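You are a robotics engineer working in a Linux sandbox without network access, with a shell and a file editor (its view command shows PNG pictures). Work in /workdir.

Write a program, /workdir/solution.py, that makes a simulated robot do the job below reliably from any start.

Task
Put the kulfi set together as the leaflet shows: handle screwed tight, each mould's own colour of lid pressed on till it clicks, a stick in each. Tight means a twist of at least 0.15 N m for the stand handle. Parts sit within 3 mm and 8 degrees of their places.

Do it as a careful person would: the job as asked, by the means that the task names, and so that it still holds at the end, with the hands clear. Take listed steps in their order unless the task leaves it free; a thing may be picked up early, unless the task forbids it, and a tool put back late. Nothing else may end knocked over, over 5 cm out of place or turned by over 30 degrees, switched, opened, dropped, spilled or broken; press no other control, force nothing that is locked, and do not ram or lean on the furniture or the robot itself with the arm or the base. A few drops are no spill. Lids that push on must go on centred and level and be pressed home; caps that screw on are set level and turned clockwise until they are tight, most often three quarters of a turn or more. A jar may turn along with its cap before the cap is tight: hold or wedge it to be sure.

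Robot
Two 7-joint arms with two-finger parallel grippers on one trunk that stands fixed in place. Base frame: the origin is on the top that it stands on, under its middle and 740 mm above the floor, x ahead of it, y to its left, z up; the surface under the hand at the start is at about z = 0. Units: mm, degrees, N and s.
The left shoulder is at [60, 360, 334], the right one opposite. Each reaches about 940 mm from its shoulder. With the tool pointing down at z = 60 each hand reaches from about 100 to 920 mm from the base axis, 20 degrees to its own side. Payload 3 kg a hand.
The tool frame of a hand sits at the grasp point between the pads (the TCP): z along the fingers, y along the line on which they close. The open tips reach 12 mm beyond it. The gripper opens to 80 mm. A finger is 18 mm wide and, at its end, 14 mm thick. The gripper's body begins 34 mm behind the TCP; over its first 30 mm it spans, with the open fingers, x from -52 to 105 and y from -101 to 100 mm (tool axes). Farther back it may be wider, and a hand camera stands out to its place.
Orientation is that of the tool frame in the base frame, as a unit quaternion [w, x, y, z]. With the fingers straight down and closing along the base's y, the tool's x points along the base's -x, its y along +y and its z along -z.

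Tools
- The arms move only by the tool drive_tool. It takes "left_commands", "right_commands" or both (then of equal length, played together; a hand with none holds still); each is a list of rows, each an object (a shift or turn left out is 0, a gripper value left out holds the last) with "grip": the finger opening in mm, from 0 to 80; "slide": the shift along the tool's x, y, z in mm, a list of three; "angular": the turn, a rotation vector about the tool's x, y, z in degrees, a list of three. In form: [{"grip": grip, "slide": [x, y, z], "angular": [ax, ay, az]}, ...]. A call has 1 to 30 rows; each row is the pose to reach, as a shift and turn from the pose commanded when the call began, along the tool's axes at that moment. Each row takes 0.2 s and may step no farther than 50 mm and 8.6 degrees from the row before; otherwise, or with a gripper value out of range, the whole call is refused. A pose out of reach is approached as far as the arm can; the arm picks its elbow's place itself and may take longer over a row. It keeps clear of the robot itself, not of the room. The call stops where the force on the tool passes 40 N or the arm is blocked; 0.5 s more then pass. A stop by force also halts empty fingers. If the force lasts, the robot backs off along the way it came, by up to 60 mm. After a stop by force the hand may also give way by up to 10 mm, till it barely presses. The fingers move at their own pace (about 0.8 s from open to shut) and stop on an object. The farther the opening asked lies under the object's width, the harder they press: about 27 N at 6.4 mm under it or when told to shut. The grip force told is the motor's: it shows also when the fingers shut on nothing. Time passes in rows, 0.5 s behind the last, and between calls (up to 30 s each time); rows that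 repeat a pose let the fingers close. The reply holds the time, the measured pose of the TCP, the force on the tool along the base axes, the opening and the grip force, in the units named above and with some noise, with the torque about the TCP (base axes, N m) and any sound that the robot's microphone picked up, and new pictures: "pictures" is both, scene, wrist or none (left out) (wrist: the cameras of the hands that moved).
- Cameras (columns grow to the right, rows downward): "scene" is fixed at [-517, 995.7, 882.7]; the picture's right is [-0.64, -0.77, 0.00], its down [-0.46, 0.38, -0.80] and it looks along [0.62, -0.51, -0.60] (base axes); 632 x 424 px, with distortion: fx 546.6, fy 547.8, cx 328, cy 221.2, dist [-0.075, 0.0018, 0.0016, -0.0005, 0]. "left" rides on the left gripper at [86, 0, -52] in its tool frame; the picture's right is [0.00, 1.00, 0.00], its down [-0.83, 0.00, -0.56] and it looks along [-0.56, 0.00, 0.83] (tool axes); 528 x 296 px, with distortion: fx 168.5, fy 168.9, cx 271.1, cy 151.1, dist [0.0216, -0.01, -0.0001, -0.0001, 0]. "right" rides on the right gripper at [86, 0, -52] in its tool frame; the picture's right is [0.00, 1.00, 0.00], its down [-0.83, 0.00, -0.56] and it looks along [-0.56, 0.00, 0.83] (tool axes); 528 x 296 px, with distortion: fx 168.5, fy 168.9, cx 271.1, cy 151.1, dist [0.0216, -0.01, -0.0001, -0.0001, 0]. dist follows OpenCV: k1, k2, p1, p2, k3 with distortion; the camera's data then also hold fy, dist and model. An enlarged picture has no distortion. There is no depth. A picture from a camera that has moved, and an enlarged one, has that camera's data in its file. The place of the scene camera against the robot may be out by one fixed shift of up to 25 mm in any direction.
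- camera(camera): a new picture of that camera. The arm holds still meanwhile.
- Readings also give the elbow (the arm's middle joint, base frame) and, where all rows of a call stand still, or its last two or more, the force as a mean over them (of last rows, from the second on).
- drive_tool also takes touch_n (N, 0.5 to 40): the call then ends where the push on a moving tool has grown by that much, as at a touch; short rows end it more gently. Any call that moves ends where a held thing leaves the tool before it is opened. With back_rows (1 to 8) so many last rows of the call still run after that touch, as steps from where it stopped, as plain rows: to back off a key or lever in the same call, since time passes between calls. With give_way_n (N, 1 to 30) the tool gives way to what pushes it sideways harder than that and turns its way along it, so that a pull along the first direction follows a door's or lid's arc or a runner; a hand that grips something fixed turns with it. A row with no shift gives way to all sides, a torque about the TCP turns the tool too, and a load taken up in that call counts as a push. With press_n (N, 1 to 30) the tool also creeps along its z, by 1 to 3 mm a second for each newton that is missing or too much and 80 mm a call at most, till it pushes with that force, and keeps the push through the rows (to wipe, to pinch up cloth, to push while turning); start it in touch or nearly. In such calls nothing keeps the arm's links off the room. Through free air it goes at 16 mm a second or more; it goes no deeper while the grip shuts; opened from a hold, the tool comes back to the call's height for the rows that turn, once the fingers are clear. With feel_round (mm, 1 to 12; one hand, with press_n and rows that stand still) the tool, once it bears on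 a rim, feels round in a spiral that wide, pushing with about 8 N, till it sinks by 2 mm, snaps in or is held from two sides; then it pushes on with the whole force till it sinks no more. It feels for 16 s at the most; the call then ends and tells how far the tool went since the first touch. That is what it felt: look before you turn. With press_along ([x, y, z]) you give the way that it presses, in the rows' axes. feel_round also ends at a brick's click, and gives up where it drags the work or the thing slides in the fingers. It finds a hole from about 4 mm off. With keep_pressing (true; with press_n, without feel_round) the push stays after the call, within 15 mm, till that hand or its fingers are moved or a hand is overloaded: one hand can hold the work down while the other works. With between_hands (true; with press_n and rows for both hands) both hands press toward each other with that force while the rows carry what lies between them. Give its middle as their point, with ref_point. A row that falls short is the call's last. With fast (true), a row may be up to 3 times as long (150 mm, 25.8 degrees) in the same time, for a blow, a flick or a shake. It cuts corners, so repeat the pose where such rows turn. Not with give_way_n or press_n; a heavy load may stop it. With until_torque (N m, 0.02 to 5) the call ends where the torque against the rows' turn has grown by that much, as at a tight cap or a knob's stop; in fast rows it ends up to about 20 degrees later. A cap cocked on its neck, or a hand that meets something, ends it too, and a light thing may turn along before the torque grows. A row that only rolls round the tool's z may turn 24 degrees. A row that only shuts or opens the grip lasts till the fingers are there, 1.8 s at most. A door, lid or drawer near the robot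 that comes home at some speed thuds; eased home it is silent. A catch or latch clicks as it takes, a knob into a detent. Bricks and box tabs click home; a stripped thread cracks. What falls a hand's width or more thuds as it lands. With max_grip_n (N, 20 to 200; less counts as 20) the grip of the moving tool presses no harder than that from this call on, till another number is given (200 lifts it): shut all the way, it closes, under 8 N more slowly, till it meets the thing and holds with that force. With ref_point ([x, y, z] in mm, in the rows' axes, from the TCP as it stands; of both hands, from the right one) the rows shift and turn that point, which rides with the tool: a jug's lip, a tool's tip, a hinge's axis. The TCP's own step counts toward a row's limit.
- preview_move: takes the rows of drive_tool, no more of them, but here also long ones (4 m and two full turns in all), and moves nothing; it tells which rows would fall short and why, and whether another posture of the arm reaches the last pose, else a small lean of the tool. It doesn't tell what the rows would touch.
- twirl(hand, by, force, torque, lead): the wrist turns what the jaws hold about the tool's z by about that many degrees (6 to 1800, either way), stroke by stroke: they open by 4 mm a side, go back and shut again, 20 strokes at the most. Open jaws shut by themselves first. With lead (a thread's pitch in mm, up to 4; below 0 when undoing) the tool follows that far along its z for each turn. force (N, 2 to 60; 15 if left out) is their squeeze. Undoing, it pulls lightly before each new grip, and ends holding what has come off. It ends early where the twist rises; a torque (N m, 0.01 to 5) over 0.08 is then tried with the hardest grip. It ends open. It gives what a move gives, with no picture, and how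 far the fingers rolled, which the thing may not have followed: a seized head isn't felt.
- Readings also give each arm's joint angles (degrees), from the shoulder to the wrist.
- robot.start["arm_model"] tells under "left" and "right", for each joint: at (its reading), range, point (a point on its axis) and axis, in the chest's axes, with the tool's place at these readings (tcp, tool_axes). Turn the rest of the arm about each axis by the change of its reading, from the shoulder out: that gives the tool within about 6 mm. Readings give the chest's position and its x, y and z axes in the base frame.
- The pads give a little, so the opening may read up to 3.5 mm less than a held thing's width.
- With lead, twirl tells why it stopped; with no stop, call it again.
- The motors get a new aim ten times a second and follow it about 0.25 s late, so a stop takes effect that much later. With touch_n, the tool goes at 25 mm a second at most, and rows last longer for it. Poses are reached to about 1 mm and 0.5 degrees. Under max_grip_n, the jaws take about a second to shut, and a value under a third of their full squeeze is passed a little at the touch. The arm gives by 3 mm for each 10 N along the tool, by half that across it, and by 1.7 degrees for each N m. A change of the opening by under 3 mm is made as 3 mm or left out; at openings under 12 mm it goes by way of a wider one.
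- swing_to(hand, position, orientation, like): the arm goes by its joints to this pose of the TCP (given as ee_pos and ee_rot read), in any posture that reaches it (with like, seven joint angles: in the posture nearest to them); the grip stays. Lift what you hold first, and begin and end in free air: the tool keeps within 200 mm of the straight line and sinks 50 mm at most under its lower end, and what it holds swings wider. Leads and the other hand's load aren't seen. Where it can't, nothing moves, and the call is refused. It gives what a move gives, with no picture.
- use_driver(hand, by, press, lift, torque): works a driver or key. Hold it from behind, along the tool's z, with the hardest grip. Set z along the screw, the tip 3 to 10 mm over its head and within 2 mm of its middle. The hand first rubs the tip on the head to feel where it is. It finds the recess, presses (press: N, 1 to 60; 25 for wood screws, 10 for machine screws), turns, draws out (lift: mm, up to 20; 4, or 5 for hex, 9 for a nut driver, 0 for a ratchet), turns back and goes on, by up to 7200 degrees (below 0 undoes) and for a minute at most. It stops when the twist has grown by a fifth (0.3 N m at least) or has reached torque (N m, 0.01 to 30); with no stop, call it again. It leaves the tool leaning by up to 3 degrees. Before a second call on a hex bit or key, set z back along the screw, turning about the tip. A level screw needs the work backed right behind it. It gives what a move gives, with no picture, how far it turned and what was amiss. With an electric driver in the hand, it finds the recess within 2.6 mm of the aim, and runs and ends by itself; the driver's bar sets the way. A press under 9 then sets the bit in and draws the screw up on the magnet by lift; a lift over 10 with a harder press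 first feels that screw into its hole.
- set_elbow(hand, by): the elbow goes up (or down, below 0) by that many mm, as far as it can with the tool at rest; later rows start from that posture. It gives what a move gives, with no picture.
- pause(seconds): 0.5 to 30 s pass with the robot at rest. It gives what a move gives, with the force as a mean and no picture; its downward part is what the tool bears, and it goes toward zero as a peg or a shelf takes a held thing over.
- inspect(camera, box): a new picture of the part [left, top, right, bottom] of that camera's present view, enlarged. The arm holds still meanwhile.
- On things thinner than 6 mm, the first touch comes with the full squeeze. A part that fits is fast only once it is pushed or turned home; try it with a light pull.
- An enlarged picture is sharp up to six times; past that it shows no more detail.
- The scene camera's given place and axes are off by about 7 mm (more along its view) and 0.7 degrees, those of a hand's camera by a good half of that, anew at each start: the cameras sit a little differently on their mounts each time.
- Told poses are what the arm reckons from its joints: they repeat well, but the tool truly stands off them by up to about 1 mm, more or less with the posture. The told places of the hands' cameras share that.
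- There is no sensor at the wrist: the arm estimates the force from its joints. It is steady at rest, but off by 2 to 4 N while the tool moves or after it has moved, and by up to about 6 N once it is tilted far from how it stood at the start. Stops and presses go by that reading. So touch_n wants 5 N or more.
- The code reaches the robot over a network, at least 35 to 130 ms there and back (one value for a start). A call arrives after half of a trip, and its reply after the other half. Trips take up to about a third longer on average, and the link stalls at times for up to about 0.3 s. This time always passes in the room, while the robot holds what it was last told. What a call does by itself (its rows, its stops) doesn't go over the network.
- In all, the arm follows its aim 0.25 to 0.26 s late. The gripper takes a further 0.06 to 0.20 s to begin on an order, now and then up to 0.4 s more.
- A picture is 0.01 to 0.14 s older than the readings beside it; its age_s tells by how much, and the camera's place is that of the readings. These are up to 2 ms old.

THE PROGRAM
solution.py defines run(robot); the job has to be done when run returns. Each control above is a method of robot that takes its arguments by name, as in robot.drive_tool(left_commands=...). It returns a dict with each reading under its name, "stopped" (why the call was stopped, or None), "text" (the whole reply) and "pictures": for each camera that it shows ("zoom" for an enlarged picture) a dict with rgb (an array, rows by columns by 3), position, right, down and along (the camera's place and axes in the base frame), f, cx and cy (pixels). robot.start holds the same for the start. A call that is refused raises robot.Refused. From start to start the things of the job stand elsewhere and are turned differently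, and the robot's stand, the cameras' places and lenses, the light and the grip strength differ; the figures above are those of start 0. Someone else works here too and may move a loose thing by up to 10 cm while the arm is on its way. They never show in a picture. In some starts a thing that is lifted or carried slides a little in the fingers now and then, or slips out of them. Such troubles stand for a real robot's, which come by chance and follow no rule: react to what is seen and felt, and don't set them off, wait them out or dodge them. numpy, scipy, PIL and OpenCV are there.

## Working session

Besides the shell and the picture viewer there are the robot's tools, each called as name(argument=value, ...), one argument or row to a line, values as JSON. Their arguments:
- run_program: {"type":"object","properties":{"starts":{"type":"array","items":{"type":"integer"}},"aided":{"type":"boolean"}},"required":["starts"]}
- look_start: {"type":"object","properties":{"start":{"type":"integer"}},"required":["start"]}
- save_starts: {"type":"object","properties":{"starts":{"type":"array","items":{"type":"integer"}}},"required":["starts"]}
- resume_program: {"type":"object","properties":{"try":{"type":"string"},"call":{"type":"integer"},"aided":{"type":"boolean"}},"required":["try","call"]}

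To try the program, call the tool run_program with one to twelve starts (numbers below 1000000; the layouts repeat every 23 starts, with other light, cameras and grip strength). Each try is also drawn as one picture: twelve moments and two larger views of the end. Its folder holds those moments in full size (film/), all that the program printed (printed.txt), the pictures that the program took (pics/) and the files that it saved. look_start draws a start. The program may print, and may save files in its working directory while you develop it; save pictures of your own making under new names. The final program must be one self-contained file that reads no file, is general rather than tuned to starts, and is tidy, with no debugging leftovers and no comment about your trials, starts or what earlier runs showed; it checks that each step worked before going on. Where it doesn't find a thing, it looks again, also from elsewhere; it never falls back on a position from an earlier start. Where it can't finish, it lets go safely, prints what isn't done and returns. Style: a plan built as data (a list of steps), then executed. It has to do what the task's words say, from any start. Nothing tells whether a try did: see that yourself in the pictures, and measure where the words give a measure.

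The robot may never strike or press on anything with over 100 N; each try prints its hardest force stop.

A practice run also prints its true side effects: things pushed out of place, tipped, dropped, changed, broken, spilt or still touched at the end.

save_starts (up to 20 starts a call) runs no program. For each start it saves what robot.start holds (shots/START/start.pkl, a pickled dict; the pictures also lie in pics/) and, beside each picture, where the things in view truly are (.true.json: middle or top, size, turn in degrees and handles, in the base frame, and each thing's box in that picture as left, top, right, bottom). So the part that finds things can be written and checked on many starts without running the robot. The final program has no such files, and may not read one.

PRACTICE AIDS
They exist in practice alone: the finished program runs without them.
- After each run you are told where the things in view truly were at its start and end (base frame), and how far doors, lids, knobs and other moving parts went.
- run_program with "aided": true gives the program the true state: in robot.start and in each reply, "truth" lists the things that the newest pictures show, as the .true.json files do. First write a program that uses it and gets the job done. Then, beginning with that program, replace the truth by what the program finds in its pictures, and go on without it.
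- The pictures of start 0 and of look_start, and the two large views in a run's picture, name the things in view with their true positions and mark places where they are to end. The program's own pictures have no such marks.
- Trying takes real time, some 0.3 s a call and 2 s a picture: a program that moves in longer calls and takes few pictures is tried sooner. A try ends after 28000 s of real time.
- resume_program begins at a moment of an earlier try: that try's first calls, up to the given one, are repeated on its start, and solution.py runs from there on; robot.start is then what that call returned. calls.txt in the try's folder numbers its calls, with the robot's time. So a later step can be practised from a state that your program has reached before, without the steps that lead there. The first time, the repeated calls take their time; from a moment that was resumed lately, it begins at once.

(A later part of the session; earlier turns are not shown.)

```bash
cd /workdir && ls -la . src dev && wc -l src/*.py && cat src/a_geometry.py
```

```text
.:
total 104
drwxr-xr-x 10 agent agent  4096 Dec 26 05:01 .
drwxr-xr-x 22 root  root   4096 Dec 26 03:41 ..
drwxr-xr-x  2 agent agent  4096 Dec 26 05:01 __pycache__
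drwxr-xr-x  2 agent agent  4096 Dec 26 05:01 dev
drwxr-xr-x  2 agent agent  4096 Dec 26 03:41 pics
drwxr-xr-x 27 agent agent  4096 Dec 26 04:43 runs
drwxr-xr-x 25 agent agent  4096 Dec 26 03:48 shots
-rw-r--r--  1 agent agent 63345 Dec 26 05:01 solution.py
drwxr-xr-x  2 agent agent  4096 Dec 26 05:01 src
drwxr-xr-x  3 agent agent  4096 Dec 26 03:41 start0
drwxr-xr-x  2 agent agent  4096 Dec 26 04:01 v

dev:
total 144
drwxr-xr-x  2 agent agent 4096 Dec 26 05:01 .
drwxr-xr-x 10 agent agent 4096 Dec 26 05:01 ..
-rwxr-xr-x  1 agent agent  295 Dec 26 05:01 build
-rw-r--r--  1 agent agent 4334 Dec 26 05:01 dbg.py
-rw-r--r--  1 agent agent 1379 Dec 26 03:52 e1.py
-rw-r--r--  1 agent agent  734 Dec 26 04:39 e10.py
-rw-r--r--  1 agent agent 1313 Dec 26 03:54 e2.py
-rw-r--r--  1 agent agent 1186 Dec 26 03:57 e3.py
-rw-r--r--  1 agent agent  494 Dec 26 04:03 e4.py
-rw-r--r--  1 agent agent 1529 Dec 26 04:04 e5.py
-rw-r--r--  1 agent agent  852 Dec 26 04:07 e6.py
-rw-r--r--  1 agent agent 1048 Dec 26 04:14 e7.py
-rw-r--r--  1 agent agent 1058 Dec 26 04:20 e8.py
-rw-r--r--  1 agent agent 2230 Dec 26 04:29 e9.py
-rw-r--r--  1 agent agent  798 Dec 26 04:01 g1.py
-rw-r--r--  1 agent agent 3763 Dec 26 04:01 g2.py
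-rw-r--r--  1 agent agent  599 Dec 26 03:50 grid.py
-rw-r--r--  1 agent agent 1267 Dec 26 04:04 h1.py
-rwxr-xr-x  1 agent agent   32 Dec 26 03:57 last
-rw-r--r--  1 agent agent  363 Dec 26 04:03 leaf.py
-rw-r--r--  1 agent agent 4737 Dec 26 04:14 lib0.py
-rw-r--r--  1 agent agent 1194 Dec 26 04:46 m1.py
-rw-r--r--  1 agent agent  196 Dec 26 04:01 m19.pkl
-rw-r--r--  1 agent agent 1746 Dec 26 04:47 m2.py
-rw-r--r--  1 agent agent 2275 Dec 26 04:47 m3.py
-rw-r--r--  1 agent agent 1245 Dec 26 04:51 m4.py
-rw-r--r--  1 agent agent  775 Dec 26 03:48 mont.py
-rw-r--r--  1 agent agent  699 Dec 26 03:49 ranges.py
-rwxr-xr-x  1 agent agent  140 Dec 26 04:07 show
-rwxr-xr-x  1 agent agent  303 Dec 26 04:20 show2
-rw-r--r--  1 agent agent  737 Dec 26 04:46 sv.py
-rw-r--r--  1 agent agent 2125 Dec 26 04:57 t1.py
-rw-r--r--  1 agent agent  471 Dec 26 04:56 t2.py
-rw-r--r--  1 agent agent 3247 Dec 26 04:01 vis0.py

src:
total 136
drwxr-xr-x  2 agent agent  4096 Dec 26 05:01 .
drwxr-xr-x 10 agent agent  4096 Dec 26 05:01 ..
-rw-r--r--  1 agent agent  9151 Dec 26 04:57 a_geometry.py
-rw-r--r--  1 agent agent 58995 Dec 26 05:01 all.py
-rw-r--r--  1 agent agent 12307 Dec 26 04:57 b_vision.py
-rw-r--r--  1 agent agent  8872 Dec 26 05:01 c_arm.py
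-rw-r--r--  1 agent agent 28665 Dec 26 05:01 d_job.py
   237 src/a_geometry.py
  1253 src/all.py
   240 src/b_vision.py
   185 src/c_arm.py
   591 src/d_job.py
  2506 total
"""Put the kulfi set together as its leaflet shows.

The left arm does the work and its camera does the looking; the right arm is lifted out of the way.
Things are found by colour in wide pictures, then measured by fitting their edges in enlarged ones.
Lengths are in mm, angles in degrees, forces in N; a pose is a 4 x 4 matrix in the base frame.
"""
import functools
import itertools
from collections import namedtuple

import cv2
import numpy as np
from numpy.linalg import inv, norm
from scipy.ndimage import gaussian_filter1d
from scipy.optimize import least_squares
from scipy.spatial import ConvexHull
from scipy.spatial.transform import Rotation


class Trouble(Exception):
    """A step did not work out; the robot looks round and tries again."""


# ---------------------------------------------------------------------------------------- poses

def pose(position=(0, 0, 0), turn=(0, 0, 0)):
    T = np.eye(4)
    T[:3, :3] = Rotation.from_rotvec(turn, degrees=True).as_matrix()
    T[:3, 3] = position
    return T


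def spin(angle):
    return pose(turn=(0, 0, angle))


def raised(T, height):
    return pose((0, 0, height)) @ T


def moved(T, points):
    return points @ T[:3, :3].T + T[:3, 3]


def unit(v):
    return v / (norm(v, axis=-1, keepdims=True) + 1e-9)


def direction(angle):
    a = np.radians(angle)
    return np.stack([np.cos(a), np.sin(a), 0 * a], -1)


def bearing(v):
    return np.degrees(np.arctan2(v[1], v[0]))


def wrapped(angle, middle=0.0, period=360.0):
    return (angle - middle + period / 2) % period + middle - period / 2


def lean(T):
    """The angle between the pose's z axis and the vertical."""
    return np.degrees(np.arccos(np.clip(T[2, 2], -1, 1)))


def upright(T):
    """The pose at the same place and heading, with its z axis straight up."""
    return pose(T[:3, 3], (0, 0, bearing(T[:3, 0])))


def ramp(x, low, high):
    return np.clip((x - low) / (high - low), 0, 1)


# --------------------------------------------------------------------------------------- shapes

def ring(radius, z, centre=(0, 0, 0), start=0, span=360):
    """Points on a level arc, and the arc's direction at each."""
    count = int(np.clip(radius * span / 130, 20, 72))
    angles = start + span * (np.arange(count) + 0.5) / count
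    return np.add(centre, (0, 0, z)) + radius * direction(angles), direction(angles + 90)


class Shape:
    """A solid in its own frame: `distance` is below zero inside, `bounds` are two opposite corners."""

    def skin(self):
        """Points spread over the surface."""
        step = max(3.0, np.ptp(self.bounds, axis=0).max() / 40)
        axes = [np.arange(low - step / 2, high + step, step) for low, high in self.bounds.T]
        points = np.stack(np.meshgrid(*axes), -1).reshape(-1, 3)
        gap = self.distance(points)
        near = (gap > -0.2 * step) & (gap < 0.9 * step)
        points, gap = points[near], gap[near]
        slope = np.stack([self.distance(points + 0.01 * e) - gap for e in np.eye(3)], -1)
        return points - gap[:, None] * unit(slope)


class Prism(Shape):
    """A convex outline in the x-z plane, drawn out from y0 to y1."""

    def __init__(self, outline, y0, y1):
        self.corners = np.array([(x, y, z) for x, z in outline for y in (y0, y1)], float)
        self.planes = np.unique(ConvexHull(self.corners).equations.round(6), axis=0)
        self.bounds = np.array([self.corners.min(0), self.corners.max(0)])

    def distance(self, points):
        return (points @ self.planes[:, :3].T + self.planes[:, 3]).max(-1)


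def box(x0, x1, y0, y1, z0, z1):
    return Prism([(x0, z0), (x1, z0), (x1, z1), (x0, z1)], y0, y1)


class Lathe(Shape):
    """A round solid from its (radius, z) profile, with the rings and walls that show as edges."""

    def __init__(self, profile, rings=(), walls=()):
        self.radii, self.heights = np.array(profile, float).T
        self.section = np.array([(0, profile[0][1]), *profile, (0, profile[-1][1])], float)
        self.radius, self.height = self.radii.max(), self.heights[-1]
        self.bounds = np.array([(-self.radius, -self.radius, 0), (self.radius, self.radius, self.height)])
        self.rings, self.walls = list(rings), [(profile[k], profile[k + 1]) for k in walls]

    def distance(self, points):
        r, z = np.hypot(points[..., 0], points[..., 1]), points[..., 2]
        gap = np.inf
        for (r0, z0), (dr, dz) in zip(self.section, np.diff(self.section, axis=0)):
            t = np.clip(((r - r0) * dr + (z - z0) * dz) / (dr * dr + dz * dz), 0, 1)
            gap = np.minimum(gap, np.hypot(r - r0 - t * dr, z - z0 - t * dz))
        return np.where(r < np.interp(z, self.heights, self.radii, left=0, right=0), -gap, gap)

    def edges(self, eye):
        """Edge points and edge directions for a camera at `eye`."""
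        lines = list(self.rings)
        for (r0, z0), (r1, z1) in self.walls:
            grazing = (r0 + (r1 - r0) / (z1 - z0) * (eye[2] - z0)) / np.hypot(eye[0], eye[1])
            if abs(grazing) < 0.9:
                t = np.linspace(0.08, 0.92, int(np.clip((z1 - z0) / 4, 3, 20)))[:, None]
                for side in (-1, 1):
                    out = direction(bearing(eye) + side * np.degrees(np.arccos(grazing)))
                    a, b = r0 * out + (0, 0, z0), r1 * out + (0, 0, z1)
                    lines.append((a + t * (b - a), unit(b - a) + 0 * t))
        return [np.concatenate(column) for column in zip(*lines)]


SEATS = [56 * direction(60.0 * k) for k in range(6)]


class Holder(Lathe):
    """A hub on a plate of six rings."""

    def __init__(self):
        rings = [ring(14, 22)]
        for k, seat in enumerate(SEATS):
            rings += [ring(17.15, 4, seat), ring(30.1, 4, seat, 60 * k - 85, 170)]
        super().__init__([(14, 0), (14, 22)], rings)
        self.radius = 86.1
        self.bounds[:, :2] = [[-self.radius], [self.radius]]

    def distance(self, points):
        x, y, z = np.moveaxis(points, -1, 0)
        to_seat = np.min([np.hypot(x - seat[0], y - seat[1]) for seat in SEATS], 0)
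        in_plan = np.maximum(np.minimum(to_seat - 30.1, np.hypot(x, y) - 45), 17.15 - to_seat)
        return np.minimum(np.maximum(in_plan, abs(z - 2) - 2), super().distance(points))


SHAPES = {
    'base': Lathe([(78.6, 0), (78.6, 6), (10.5, 6), (10.5, 44), (7.5, 44), (7.5, 60), (3, 65), (3, 74)],
                  [ring(78.6, 6)] + [ring(r, 9, seat) for seat in SEATS for r in (15, 17.5)]),
    'holder': Holder(),
    'handle': Lathe([(12, 0), (12, 10), (6, 17), (6, 66), (15, 75), (15, 86.5), (13.5, 88)],
                    [ring(12, 0.3), ring(14.6, 87.3)], [0, 2, 4]),
    'mould': Lathe([(13.4, 0), (19, 85)], [ring(13.4, 0), ring(19, 85), ring(17.2, 85)], [0]),
    'lid': Lathe([(21.9, 0), (21.9, 13), (6.8, 13), (6.8, 19.2)],
                 [ring(21.9, 0), ring(21.9, 13), ring(6.8, 19.2), ring(5.1, 19.2)], [0]),
    'stick': Lathe([(3, 0), (3, 125)], [ring(3, 0), ring(3, 125)], [0]),
    'block': box(-107, 107, -25, 25, 0, 39),
    'leaflet': Prism([(0, 0), (143, 280), (260, 280), (260, 0)], -220, 220),
    'leaflet foot': box(0, 40, -208, 208, 0, 10),
    'arm foot': Lathe([(70, 0), (70, 330)]),
    'arm heel': Prism([(-155, 0), (-155, 70), (-70, 130), (-30, 130), (-30, 0)], -85, 85),
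    'pole': Lathe([(45, 0), (45, 100), (20, 100), (20, 520)]),
    'pole plate': box(-115, 78, -30, 30, 95, 135),
}
BLOCK_HOLES = [pose((34 * (k - 2.5), 0, 4)) for k in range(6)]


class Thing:
    def __init__(self, kind, T, colour=None):
        self.kind, self.T, self.colour, self.shape = kind, T, colour, SHAPES[kind]

    def __str__(self):
        return f'{self.colour} {self.kind}' if self.kind in ('mould', 'lid') else self.kind

    @property
    def place(self):
        return self.T[:3, 3]

    @property
    def skin(self):
        return moved(self.T, self.shape.skin)

    def distance(self, points):
        return self.shape.distance(moved(inv(self.T), points))

    def edges(self, eye):
        points, tangents = self.shape.edges(moved(inv(self.T), eye))
        return moved(self.T, points), tangents @ self.T[:3, :3].T


SHOULDER = np.array([60.0, 360.0, 334.0])
FIXTURES = [Thing(kind, pose((60, y, 0))) for kind in ('arm foot', 'arm heel') for y in (360, -360)]
FIXTURES += [Thing('pole', pose()), Thing('pole plate', pose())]
PALM = [Prism([(-17, -34), (17, -34), (22, -60), (30, -90), (30, -110), (-30, -110), (-30, -90), (-22, -60)],
              -101, 101),
        box(-52, -28, -15, 15, -82, -42), box(-50, 50, -50, 50, -265, -110)]
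CAMERA = Prism([(70, -55), (88, -43), (107, -70), (88, -95), (30, -105), (30, -88)], -15, 15)


@functools.lru_cache(None)
def fingers(gap):
    """The two fingers in the tool's frame."""
    return [box(-9, 9, side * gap / 2, side * (gap / 2 + thick), top, bottom)
            for side in (-1, 1) for thick, top, bottom in ((14.5, -9, 11.5), (20, -17, -9), (26, -34, -17))]


def distance_to(solids, points):
    return functools.reduce(np.minimum, (solid.distance(points) for solid in solids), np.inf)


def overlaps(thing, others):
    return np.min(distance_to(others, thing.skin[::3])) < -5
```

```bash
cd /workdir && cat src/b_vision.py
```

```text
# --------------------------------------------------------------------------------------- vision

class View:
    """A picture of the hand's camera, with the hand as it was when the picture was taken."""

    def __init__(self, picture, mount, in_hand, gap):
        self.picture, self.gap = picture, round(gap)
        self.told = np.eye(4)
        self.told[:3] = np.transpose([picture[key] for key in ('right', 'down', 'along', 'position')])
        self.camera, self.hand = self.told @ mount, self.told @ inv(in_hand)
        self.size = np.array(picture['rgb'].shape[1::-1])

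    def image(self):
        return cv2.GaussianBlur(self.picture['rgb'].astype(np.float32), (0, 0), 0.7)

    @property
    def eye(self):
        return self.camera[:3, 3]

    def project(self, points):
        x, y, z = np.moveaxis(moved(inv(self.camera), points), -1, 0)
        x, y, lens = x / np.maximum(z, 1), y / np.maximum(z, 1), self.picture
        if 'dist' in lens:
            r2 = np.minimum(x * x + y * y, 4)
            stretch = 1 + r2 * (lens['dist'][0] + r2 * lens['dist'][1])
            x, y = x * stretch, y * stretch
        pixels = np.stack([lens['f'] * x + lens['cx'], lens.get('fy', lens['f']) * y + lens['cy']], -1)
        return np.where(z[..., None] > 1, pixels, -10)

    def shows(self, points):
        pixels = self.project(points)
        return ((pixels > 3) & (pixels < self.size - 4)).all(-1)

    def sample(self, points, image=None):
        """The colours at a 2-D array of points."""
        pixels = self.project(points).astype(np.float32)
        if image is None:
            return cv2.remap(self.image, pixels, None, cv2.INTER_LINEAR, borderMode=cv2.BORDER_REPLICATE)
        return cv2.remap(image, pixels, None, cv2.INTER_LINEAR)

    def in_sight(self, points, owners=(), others=()):
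        """Which points are not hidden by the hand, by the things that they lie on, or by others."""
        span = norm(self.eye - points, axis=1, keepdims=True)
        steps = np.minimum(np.r_[1:6, 7:span.max():3], span - 20)
        rays = points[:, None] + steps[..., None] * unit(self.eye - points)[:, None]
        clear = distance_to(fingers(self.gap) + PALM[:1], moved(inv(self.hand), rays)) > 1.5
        clear &= distance_to(owners, rays) > -0.3
        for other in others:
            if other.distance(rays[::4, ::4]).min() < 20:
                clear &= other.distance(rays) > 1.2
        return clear.all(1)

    def outline(self, things, others):
        """The visible edge points of things, and for each the direction across its edge."""
        points, tangents = map(np.concatenate, zip(*(thing.edges(self.eye) for thing in things)))
        keep = self.shows(points) & self.in_sight(points, things, others)
        return points[keep], unit(np.cross(tangents, self.eye - points))[keep]

    def snap(self, points, normals, reach):
        """How far along each normal the picture has its edge, and how sure that is (0 to 1)."""
        step = 0.1
        offsets = np.arange(-reach - 1, reach + 1.01, step)
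        colours = self.sample(points[:, None] + offsets[:, None] * normals[:, None])
        slope = norm(gaussian_filter1d(colours, 0.25 / step, axis=1, order=1), axis=2) / step
        peak = slope[:, 10:-10].argmax(1) + 10
        before, top, after = (slope[np.arange(len(peak)), peak + k] for k in (-1, 0, 1))
        fraction = np.clip((before - after) / np.minimum(before - 2 * top + after, -1e-6) / 2, -1, 1)
        sure = top ** 2 / (top ** 2 + 12 ** 2) * (top >= np.maximum(before, after))
        return offsets[peak] + step * fraction, sure


def fit(view, things, others, frame, search, spread):
    """Move things together till their edges lie on the picture's. Returns the share of edges that do.

    `search` and `spread` each hold three shifts along and three turns about the axes of `frame`:
    how far to search, and how far the things are likely to be off.
    """
    start = [thing.T for thing in things]

    def displace(by):
        for thing, T in zip(things, start):
            thing.T = frame @ pose(by[:3], by[3:]) @ inv(frame) @ T

    def local_outline():
        points, normals = view.outline(things, others)
        return moved(inv(frame), points), normals @ frame[:3, :3]

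    points, normals = local_outline()
    if len(points) < 12:
        return 0.0
    levers = [1, 1, 1] + [np.radians(norm(np.cross(e, points), axis=1).max()) for e in np.eye(3)]
    ranges = [np.linspace(-s, s, 2 * int(np.ceil(s * lever / 1.5)) + 1) for s, lever in zip(search, levers)]
    trials = np.array(list(itertools.product(*ranges)))
    few = slice(None, None, len(points) // 150 + 1)
    scores = []
    for batch in np.array_split(trials, len(trials) // 2000 + 1):
        turns = Rotation.from_rotvec(batch[:, 3:], degrees=True).as_matrix().transpose(0, 2, 1)
        sides = [view.sample(moved(frame, (points + s * normals)[few] @ turns + batch[:, None, :3]))
                 for s in (-0.9, 0.9)]
        contrast = norm(sides[0] - sides[1], axis=2)
        scores.append((contrast / (contrast + 15)).mean(1))
    doubt = 0.004 * norm(trials / spread, axis=1)
    by = trials[(np.concatenate(scores) - doubt).argmax()]

    for reach in (1.2, 0.8, 0.6):
        displace(by)
        points, normals = local_outline()
        if len(points) < 12:
            return 0.0
        offsets, sure = view.snap(moved(frame, points), normals @ frame[:3, :3].T, reach)
        slopes = np.c_[normals, np.radians(np.cross(points - by[:3], normals))]
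        stiffness, change = 1 / np.square(spread), np.zeros(6)
        for _ in range(6):
            misfit = offsets - slopes @ change
            weights = sure / (1 + (misfit / (reach / 3)) ** 2) * 600 / len(points)
            change = np.linalg.solve(slopes.T * weights @ slopes + np.diag(stiffness),
                                     slopes.T * weights @ offsets - stiffness * by)
        by = by + change
    displace(by)
    return float((sure * (abs(offsets - slopes @ change) < 0.35)).mean())


def solve_mount(sightings):
    """The camera's offset from its told pose, from (view, holder pose) pairs of one standing holder."""
    seen = []
    for view, T in sightings:
        points, normals = view.outline([Thing('holder', T)], [])
        offsets, sure = view.snap(points, normals, 0.6)
        rays = points + offsets[:, None] * normals - view.eye
        planes = unit(np.cross(rays, np.cross(normals, rays))) @ view.camera[:3, :3]
        seen.append((view.told, moved(inv(T), points), planes * sure[:, None]))

    def misfit(x):
        mount, T = pose(x[:3], x[3:6]), sightings[0][1] @ pose(x[6:9], x[9:])
        gaps = [(moved(inv(told @ mount) @ T, points) * planes).sum(1) for told, points, planes in seen]
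        return np.concatenate(gaps + [0.05 * x[:3], 0.3 * x[3:6]])

    x = least_squares(misfit, np.zeros(12), loss='soft_l1', f_scale=0.2).x
    return pose(x[:3], x[3:6])


COLOURS = ('pink', 'green', 'yellow', 'white', 'black', 'wood', 'table')


def colour_maps(image, table):
    """How well each pixel matches each of COLOURS (0 to 1), judged against the table's colour."""
    red, green, blue = np.moveaxis(np.log((image + 8) / (table + 8)), -1, 0)
    u, v, light = red - green, blue - green, (red + green + blue) / 3
    pink, yellow = ramp(u + v, 0.12, 0.24), ramp(0.25 * light - v, 0.27, 0.38) * ramp(u, -0.4, -0.25)
    plain = ramp(abs(u + v), 0.2, 0.1)
    maps = [pink, ramp(u, -0.3, -0.5) * ramp(u + v, -0.3, -0.5), yellow,
            ramp(v - u, 0.16, 0.28) * ramp(light, -0.1, 0.2) * plain,
            ramp(light, 0.1, -0.3) * ramp(v - u, 0.14, 0.28) * plain,
            ramp(0.4 * light - v, 0.1, 0.2) * ramp(u, -0.2, -0.12) * (1 - yellow),
            ramp(abs(u), 0.16, 0.1) * ramp(abs(v - 0.2 * light), 0.14, 0.08)]
    return np.stack(maps, -1).astype(np.float32)


class Overview:
    """Wide pictures merged into level layers of colour, in which the things are looked for."""
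    CELL = 3.0
    X, Y = np.meshgrid(np.arange(-300, 900, CELL), np.arange(-450, 1000, CELL), indexing='ij')

    def __init__(self, views, held=()):
        self.views = views
        floor = self.points(0)[150:290:4, 120:390:4]
        self.table = np.median(np.concatenate([view.sample(floor)[view.shows(floor)] for view in views]), 0)
        free = self.free_pixels(views[-1], held)
        self.maps = [np.dstack([colour_maps(view.image, self.table) * free[..., None], free]) for view in views]
        self.layer, self.bare = functools.lru_cache(None)(self.layer), functools.lru_cache(None)(self.bare)

    @staticmethod
    def free_pixels(view, held):
        """The part of a picture that the hand and its load leave free."""
        lens, (width, height) = view.picture, view.size
        u, v = np.meshgrid(np.arange(4, width, 8), np.arange(4, height, 8))
        rays = unit(np.stack([u - lens['cx'], v - lens['cy'], lens['f'] + 0 * u], -1).reshape(-1, 3))
        free = view.in_sight(moved(view.camera, 240 * rays), others=held).reshape(u.shape)
        return cv2.resize(cv2.erode(free.astype(np.float32), None), (width, height))

    def points(self, z):
        return np.stack([self.X, self.Y, z + 0 * self.X], -1)

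    def layer(self, z):
        points = self.points(z)
        total = sum(np.dstack([view.sample(points, maps[..., :4].copy()), view.sample(points, maps[..., 4:].copy())])
                    for view, maps in zip(self.views, self.maps))
        return dict(zip(COLOURS, np.moveaxis(total[..., :-1] / (total[..., -1:] + 0.3), -1, 0).copy()))

    def match(self, thing, heights):
        """For each cell, how well the thing would fit there: its colour inside it, and none around it."""
        cells = int(norm(thing.shape.bounds, axis=1).max() / self.CELL) + 6
        x, y = self.CELL * np.mgrid[-cells:cells + 1, -cells:cells + 1]
        score = 0
        for z in heights:
            inside = thing.distance(np.stack([x, y, z + 0 * x], -1)) < 0
            gap = self.CELL * cv2.distanceTransform((~inside).astype(np.uint8), cv2.DIST_L2, 5)
            around = (gap > 3.5) & (gap < 13)
            kernel = (inside / inside.sum() - around / around.sum()).astype(np.float32)
            score = score + cv2.filter2D(self.layer(z)[thing.colour], -1, kernel)
        return score / len(heights)

    def likeness(self, thing):
        """How well the thing's silhouette is filled with its colour, and its surround is not (0 to 1)."""
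        total = seen = 0
        for view, maps in zip(self.views, self.maps):
            skin = thing.skin
            u, v = view.project(skin[view.shows(skin)]).round().astype(int).T
            inside = np.zeros(maps.shape[:2], np.uint8)
            inside[v, u] = 1
            inside = cv2.morphologyEx(inside, cv2.MORPH_CLOSE, None)
            around = cv2.dilate(inside, None, iterations=4) > cv2.dilate(inside, None)
            if len(u) > 0.7 * len(skin) and maps[v, u, -1].mean() > 0.7:
                colour = maps[..., COLOURS.index(thing.colour)]
                total += colour[inside > 0].mean() * (1 - colour[around].mean()) ** 2
                seen += 1
        return total / (seen + 0.2)

    def guesses(self, kind, colour, stances, heights, taken):
        """The few places, clear of what is `taken`, where such a thing fits best; each with its likeness."""
        scores = np.array([self.match(Thing(kind, T, colour), heights) for T in stances])
        best = scores.max(0) * (self.bare(150) > 0.25)
        found = []
        for _ in range(40):
            i, j = np.unravel_index(best.argmax(), best.shape)
            if len(found) == 8 or best[i, j] < 0.12:
                break
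            thing = Thing(kind, pose((self.X[i, j], self.Y[i, j], 0)) @ stances[scores[:, i, j].argmax()], colour)
            if not overlaps(thing, taken):
                found.append((self.likeness(thing), thing))
            best[np.hypot(self.X - self.X[i, j], self.Y - self.Y[i, j]) < 25] = 0
        return found

    def bare(self, radius):
        """For each cell, the share of bare table within `radius` of it."""
        disc = cv2.getStructuringElement(cv2.MORPH_ELLIPSE, (2 * int(radius / self.CELL) + 1,) * 2)
        return cv2.filter2D(self.layer(2)['table'], -1, disc.astype(np.float32) / disc.sum())
```

```bash
cd /workdir && cat src/c_arm.py
```

```text
# -------------------------------------------------------------------------------------- the arm

def hand_pose(place, yaw, tilt=0.0):
    """The fingers point down; with a tilt above zero, the camera's side of the hand is lifted."""
    return pose(place, (0, 0, yaw)) @ pose(turn=(0, 180 + tilt, 0))


def polar(T):
    """Azimuth, radius and height about the shoulder; then yaw against the azimuth, roll and tilt."""
    out = T[:3, 3] - SHOULDER
    yaw, roll, pitch = Rotation.from_matrix(T[:3, :3]).as_euler('ZXY', degrees=True)
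    return np.array([bearing(out), norm(out[:2]), T[2, 3], wrapped(yaw - bearing(out), -45), roll,
                     wrapped(pitch - 180)])


def from_polar(c):
    T = pose(SHOULDER * (1, 1, 0) + c[1] * direction(c[0]) + (0, 0, c[2]))
    T[:3, :3] = Rotation.from_euler('ZXY', (c[0] + c[3], c[4], c[5] + 180), degrees=True).as_matrix()
    return T


def eased(steps):
    """Shares of a way that takes so many full steps, with a gentle start and stop."""
    count = int(np.ceil(steps)) + 2
    speeds = np.minimum(np.minimum(np.arange(count) + 1, count - np.arange(count)), 3)
    return np.cumsum(speeds) / speeds.sum()


def sweep(start, end, step=42.0, turn=7.5):
    """Poses from start to end, in an arc about the shoulder."""
    a, b = polar(start), polar(end)
    d = b - a
    length = norm([np.radians(d[0]) * max(a[1], b[1]), d[1], d[2]])
    angle = norm([d[0] + d[3], d[4], d[5]])
    return [from_polar(a + share * d) for share in eased(max(length / step, angle / turn))]


def in_reach(T):
    """A rough test that neither the elbow nor the wrist's roll is near its limit."""
    axis = T[:3, 2]
    heel = T[:3, 3] - 207 * axis
    to_elbow = SHOULDER + (0, 0, 300) - heel
    wrist = heel + 88 * unit(to_elbow - (to_elbow @ axis) * axis)
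    roll = wrapped(bearing(T[:3, 1]) - 90 - bearing(heel - SHOULDER), -45)
    return 218 < norm(wrist - SHOULDER) < 690 and -170 < roll < 80


class Arm:
    """Drives one arm by absolute poses. `aim` is the pose commanded, `pose` the one measured."""

    def __init__(self, robot, side):
        self.robot, self.side = robot, side
        self.load = self.hold = None
        self.read(robot.start)
        self.aim = self.pose
        self.lens, self.mount = robot.start['pictures'][side], np.eye(4)
        self.in_hand = inv(self.pose) @ View(self.lens, self.mount, np.eye(4), self.gap).told

    def read(self, reply):
        w, x, y, z = reply[f'{self.side}_ee_rot']
        self.pose = pose(reply[f'{self.side}_ee_pos'], Rotation.from_quat((x, y, z, w)).as_rotvec(degrees=True))
        self.gap, self.joints = reply[f'{self.side}_finger_gap'], reply[f'{self.side}_joint angles']
        self.push, self.twist = reply[f'{self.side}_force'][2], reply[f'{self.side}_wrist_torque'][2]
        self.text = reply.get('text', '')
        if self.load:
            self.load.T = self.pose @ self.hold
        return reply.get('stopped')

    def rows(self, path):
        rows, last = [], np.zeros(3)
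        for T in path:
            step = inv(self.aim) @ T
            turn = Rotation.from_matrix(step[:3, :3]).as_rotvec(degrees=True)
            last = min(turn, turn - 360 * unit(turn), key=lambda option: norm(option - last))
            rows.append({'slide': step[:3, 3].tolist(), 'angular': last.tolist()})
        return rows

    def can_follow(self, path):
        rows = self.rows(path)[::-(len(path) // 30 + 1)][::-1]
        return 'fall short' not in self.robot.preview_move(**{f'{self.side}_commands': rows})['text']

    def drive(self, path, gap=None, **options):
        """Follow the poses, one a row. Returns why the arm stopped early, or None."""
        while path:
            rows = self.rows(path[:30])
            jumps = norm(np.diff([row['angular'] for row in rows], axis=0), axis=1) > 8.5
            rows = rows[:jumps.argmax() + 1] if jumps.any() else rows
            if gap is not None:
                rows[0]['grip'] = gap
            stopped = self.read(self.robot.drive_tool(**{f'{self.side}_commands': rows}, **options))
            self.aim, path = path[len(rows) - 1], path[len(rows):]
            if stopped or norm(self.aim[:3, 3] - self.pose[:3, 3]) > 12:
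                self.aim = self.pose
                return stopped or 'fell short'
        return None

    def follow(self, path, gap=None, **options):
        stopped = self.drive(path, gap, **options)
        if stopped:
            raise Trouble(f'the arm stopped: {stopped}')

    def move(self, goal, **options):
        self.follow(sweep(self.aim, goal), **options)

    def grip(self, gap, **options):
        self.read(self.robot.drive_tool(**{f'{self.side}_commands': [{'grip': gap}]}, **options))

    def settle(self):
        """Where stops have left the arm's own aim off ours, command ours anew."""
        off = inv(self.aim) @ self.pose
        if norm(off[:3, 3]) > 0.8 or Rotation.from_matrix(off[:3, :3]).magnitude() > np.radians(0.4):
            x, y, z, w = Rotation.from_matrix(self.aim[:3, :3]).as_quat().tolist()
            self.read(self.robot.swing_to(hand=self.side, position=self.aim[:3, 3].tolist(),
                                          orientation=[w, x, y, z], like=list(self.joints)))

    def view(self, picture):
        return View(picture, self.mount, self.in_hand, self.gap)

    def look(self):
        return self.view(self.robot.camera(camera=self.side)['pictures'][self.side])

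    def look_at(self, things, margin=12):
        """An enlarged picture that holds the things."""
        wide = self.view(self.lens)
        wide.camera = self.pose @ self.in_hand @ self.mount
        pixels = wide.project(np.concatenate([thing.skin for thing in things]))
        low = np.clip(pixels.min(0) - margin, 0, wide.size - 50)
        high = np.clip(pixels.max(0) + margin, low + 50, wide.size)
        reply = self.robot.inspect(camera=self.side, box=[int(edge) for edge in (*low, *high)])
        return self.view(reply['pictures']['zoom'])


# ------------------------------------------------------------------------------------- planning

class Room:
    """Measures how near the hand, with its load, comes to things."""

    def __init__(self, things, gap, load=()):
        self.cloud = np.concatenate([thing.skin for thing in things])
        self.solids, self.load = fingers(round(gap)) + PALM + [CAMERA] + list(load), load
        self.corners = np.concatenate([part.corners for part in PALM + [CAMERA]] + [t.skin for t in load])

    def clearance(self, T):
        points = moved(inv(T), self.cloud)
        points = points[(abs(points - (0, 0, -70)) < (140, 120, 215)).all(1)]
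        return min(distance_to(self.solids, points).min(initial=30), moved(T, self.corners)[:, 2].min() - 3)

    def sight(self, T, target):
        """How near anything comes to the line from the hand's camera to the target."""
        line = moved(T, np.array([86.0, 0, -52])) - target
        along = np.clip((self.cloud - target) @ line / (line @ line), 0.15, 1)
        return norm(self.cloud - target - along[:, None] * line, axis=1).min()

    def rate(self, T, hover, target, least):
        """The cost of coming straight down to T: infinite if it can't be done with `least` to spare."""
        if not (in_reach(T) and in_reach(raised(T, hover))):
            return np.inf
        gap = self.clearance(T)
        if gap >= least:
            gap = min(gap, *(self.clearance(raised(T, height)) for height in (15, 35, hover)))
        if gap < least:
            return np.inf
        _, _, _, yaw, _, tilt = polar(T)
        hidden = max(0, 14 - self.sight(raised(T, hover), target))
        return max(0, 10 - gap) + hidden / 4 + abs(yaw + 10) / 80 + abs(tilt) / 12

    def route(self, start, goal):
        """A way up, across and down that is clear of things and no higher than it has to be."""
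        a, b = polar(start), polar(goal)
        detours = [(0.5, 0.5, 0.5), (1, 0, 0), (0, 1, 1), (0.5, 0, 0), (0.5, 1, 1), (1, 0, 1), (0, 1, 0)]
        for margin, z in itertools.product((12, 3), np.arange(max(a[2], b[2]), 460, 20)):
            if min(self.clearance(raised(T, z - T[2, 3])) for T in (start, goal)) < margin:
                continue
            for around, out, turn in detours:
                via = a + (b - a) * (around, out, 0, turn, turn, turn)
                stops = [a, b] if around == out == turn else [a, via, b]
                stops = [from_polar(np.r_[c[:2], z, c[3:]]) for c in stops]
                across = (T for leg in zip(stops, stops[1:]) for T in sweep(*leg, 12, 5))
                if all(in_reach(T) and self.clearance(T) >= margin for T in across):
                    stops = [start] + stops + [goal]
                    return [T for p, q in zip(stops, stops[1:]) if not np.allclose(p, q, atol=1e-3)
                            for T in sweep(p, q)] or [goal]
        return None
```

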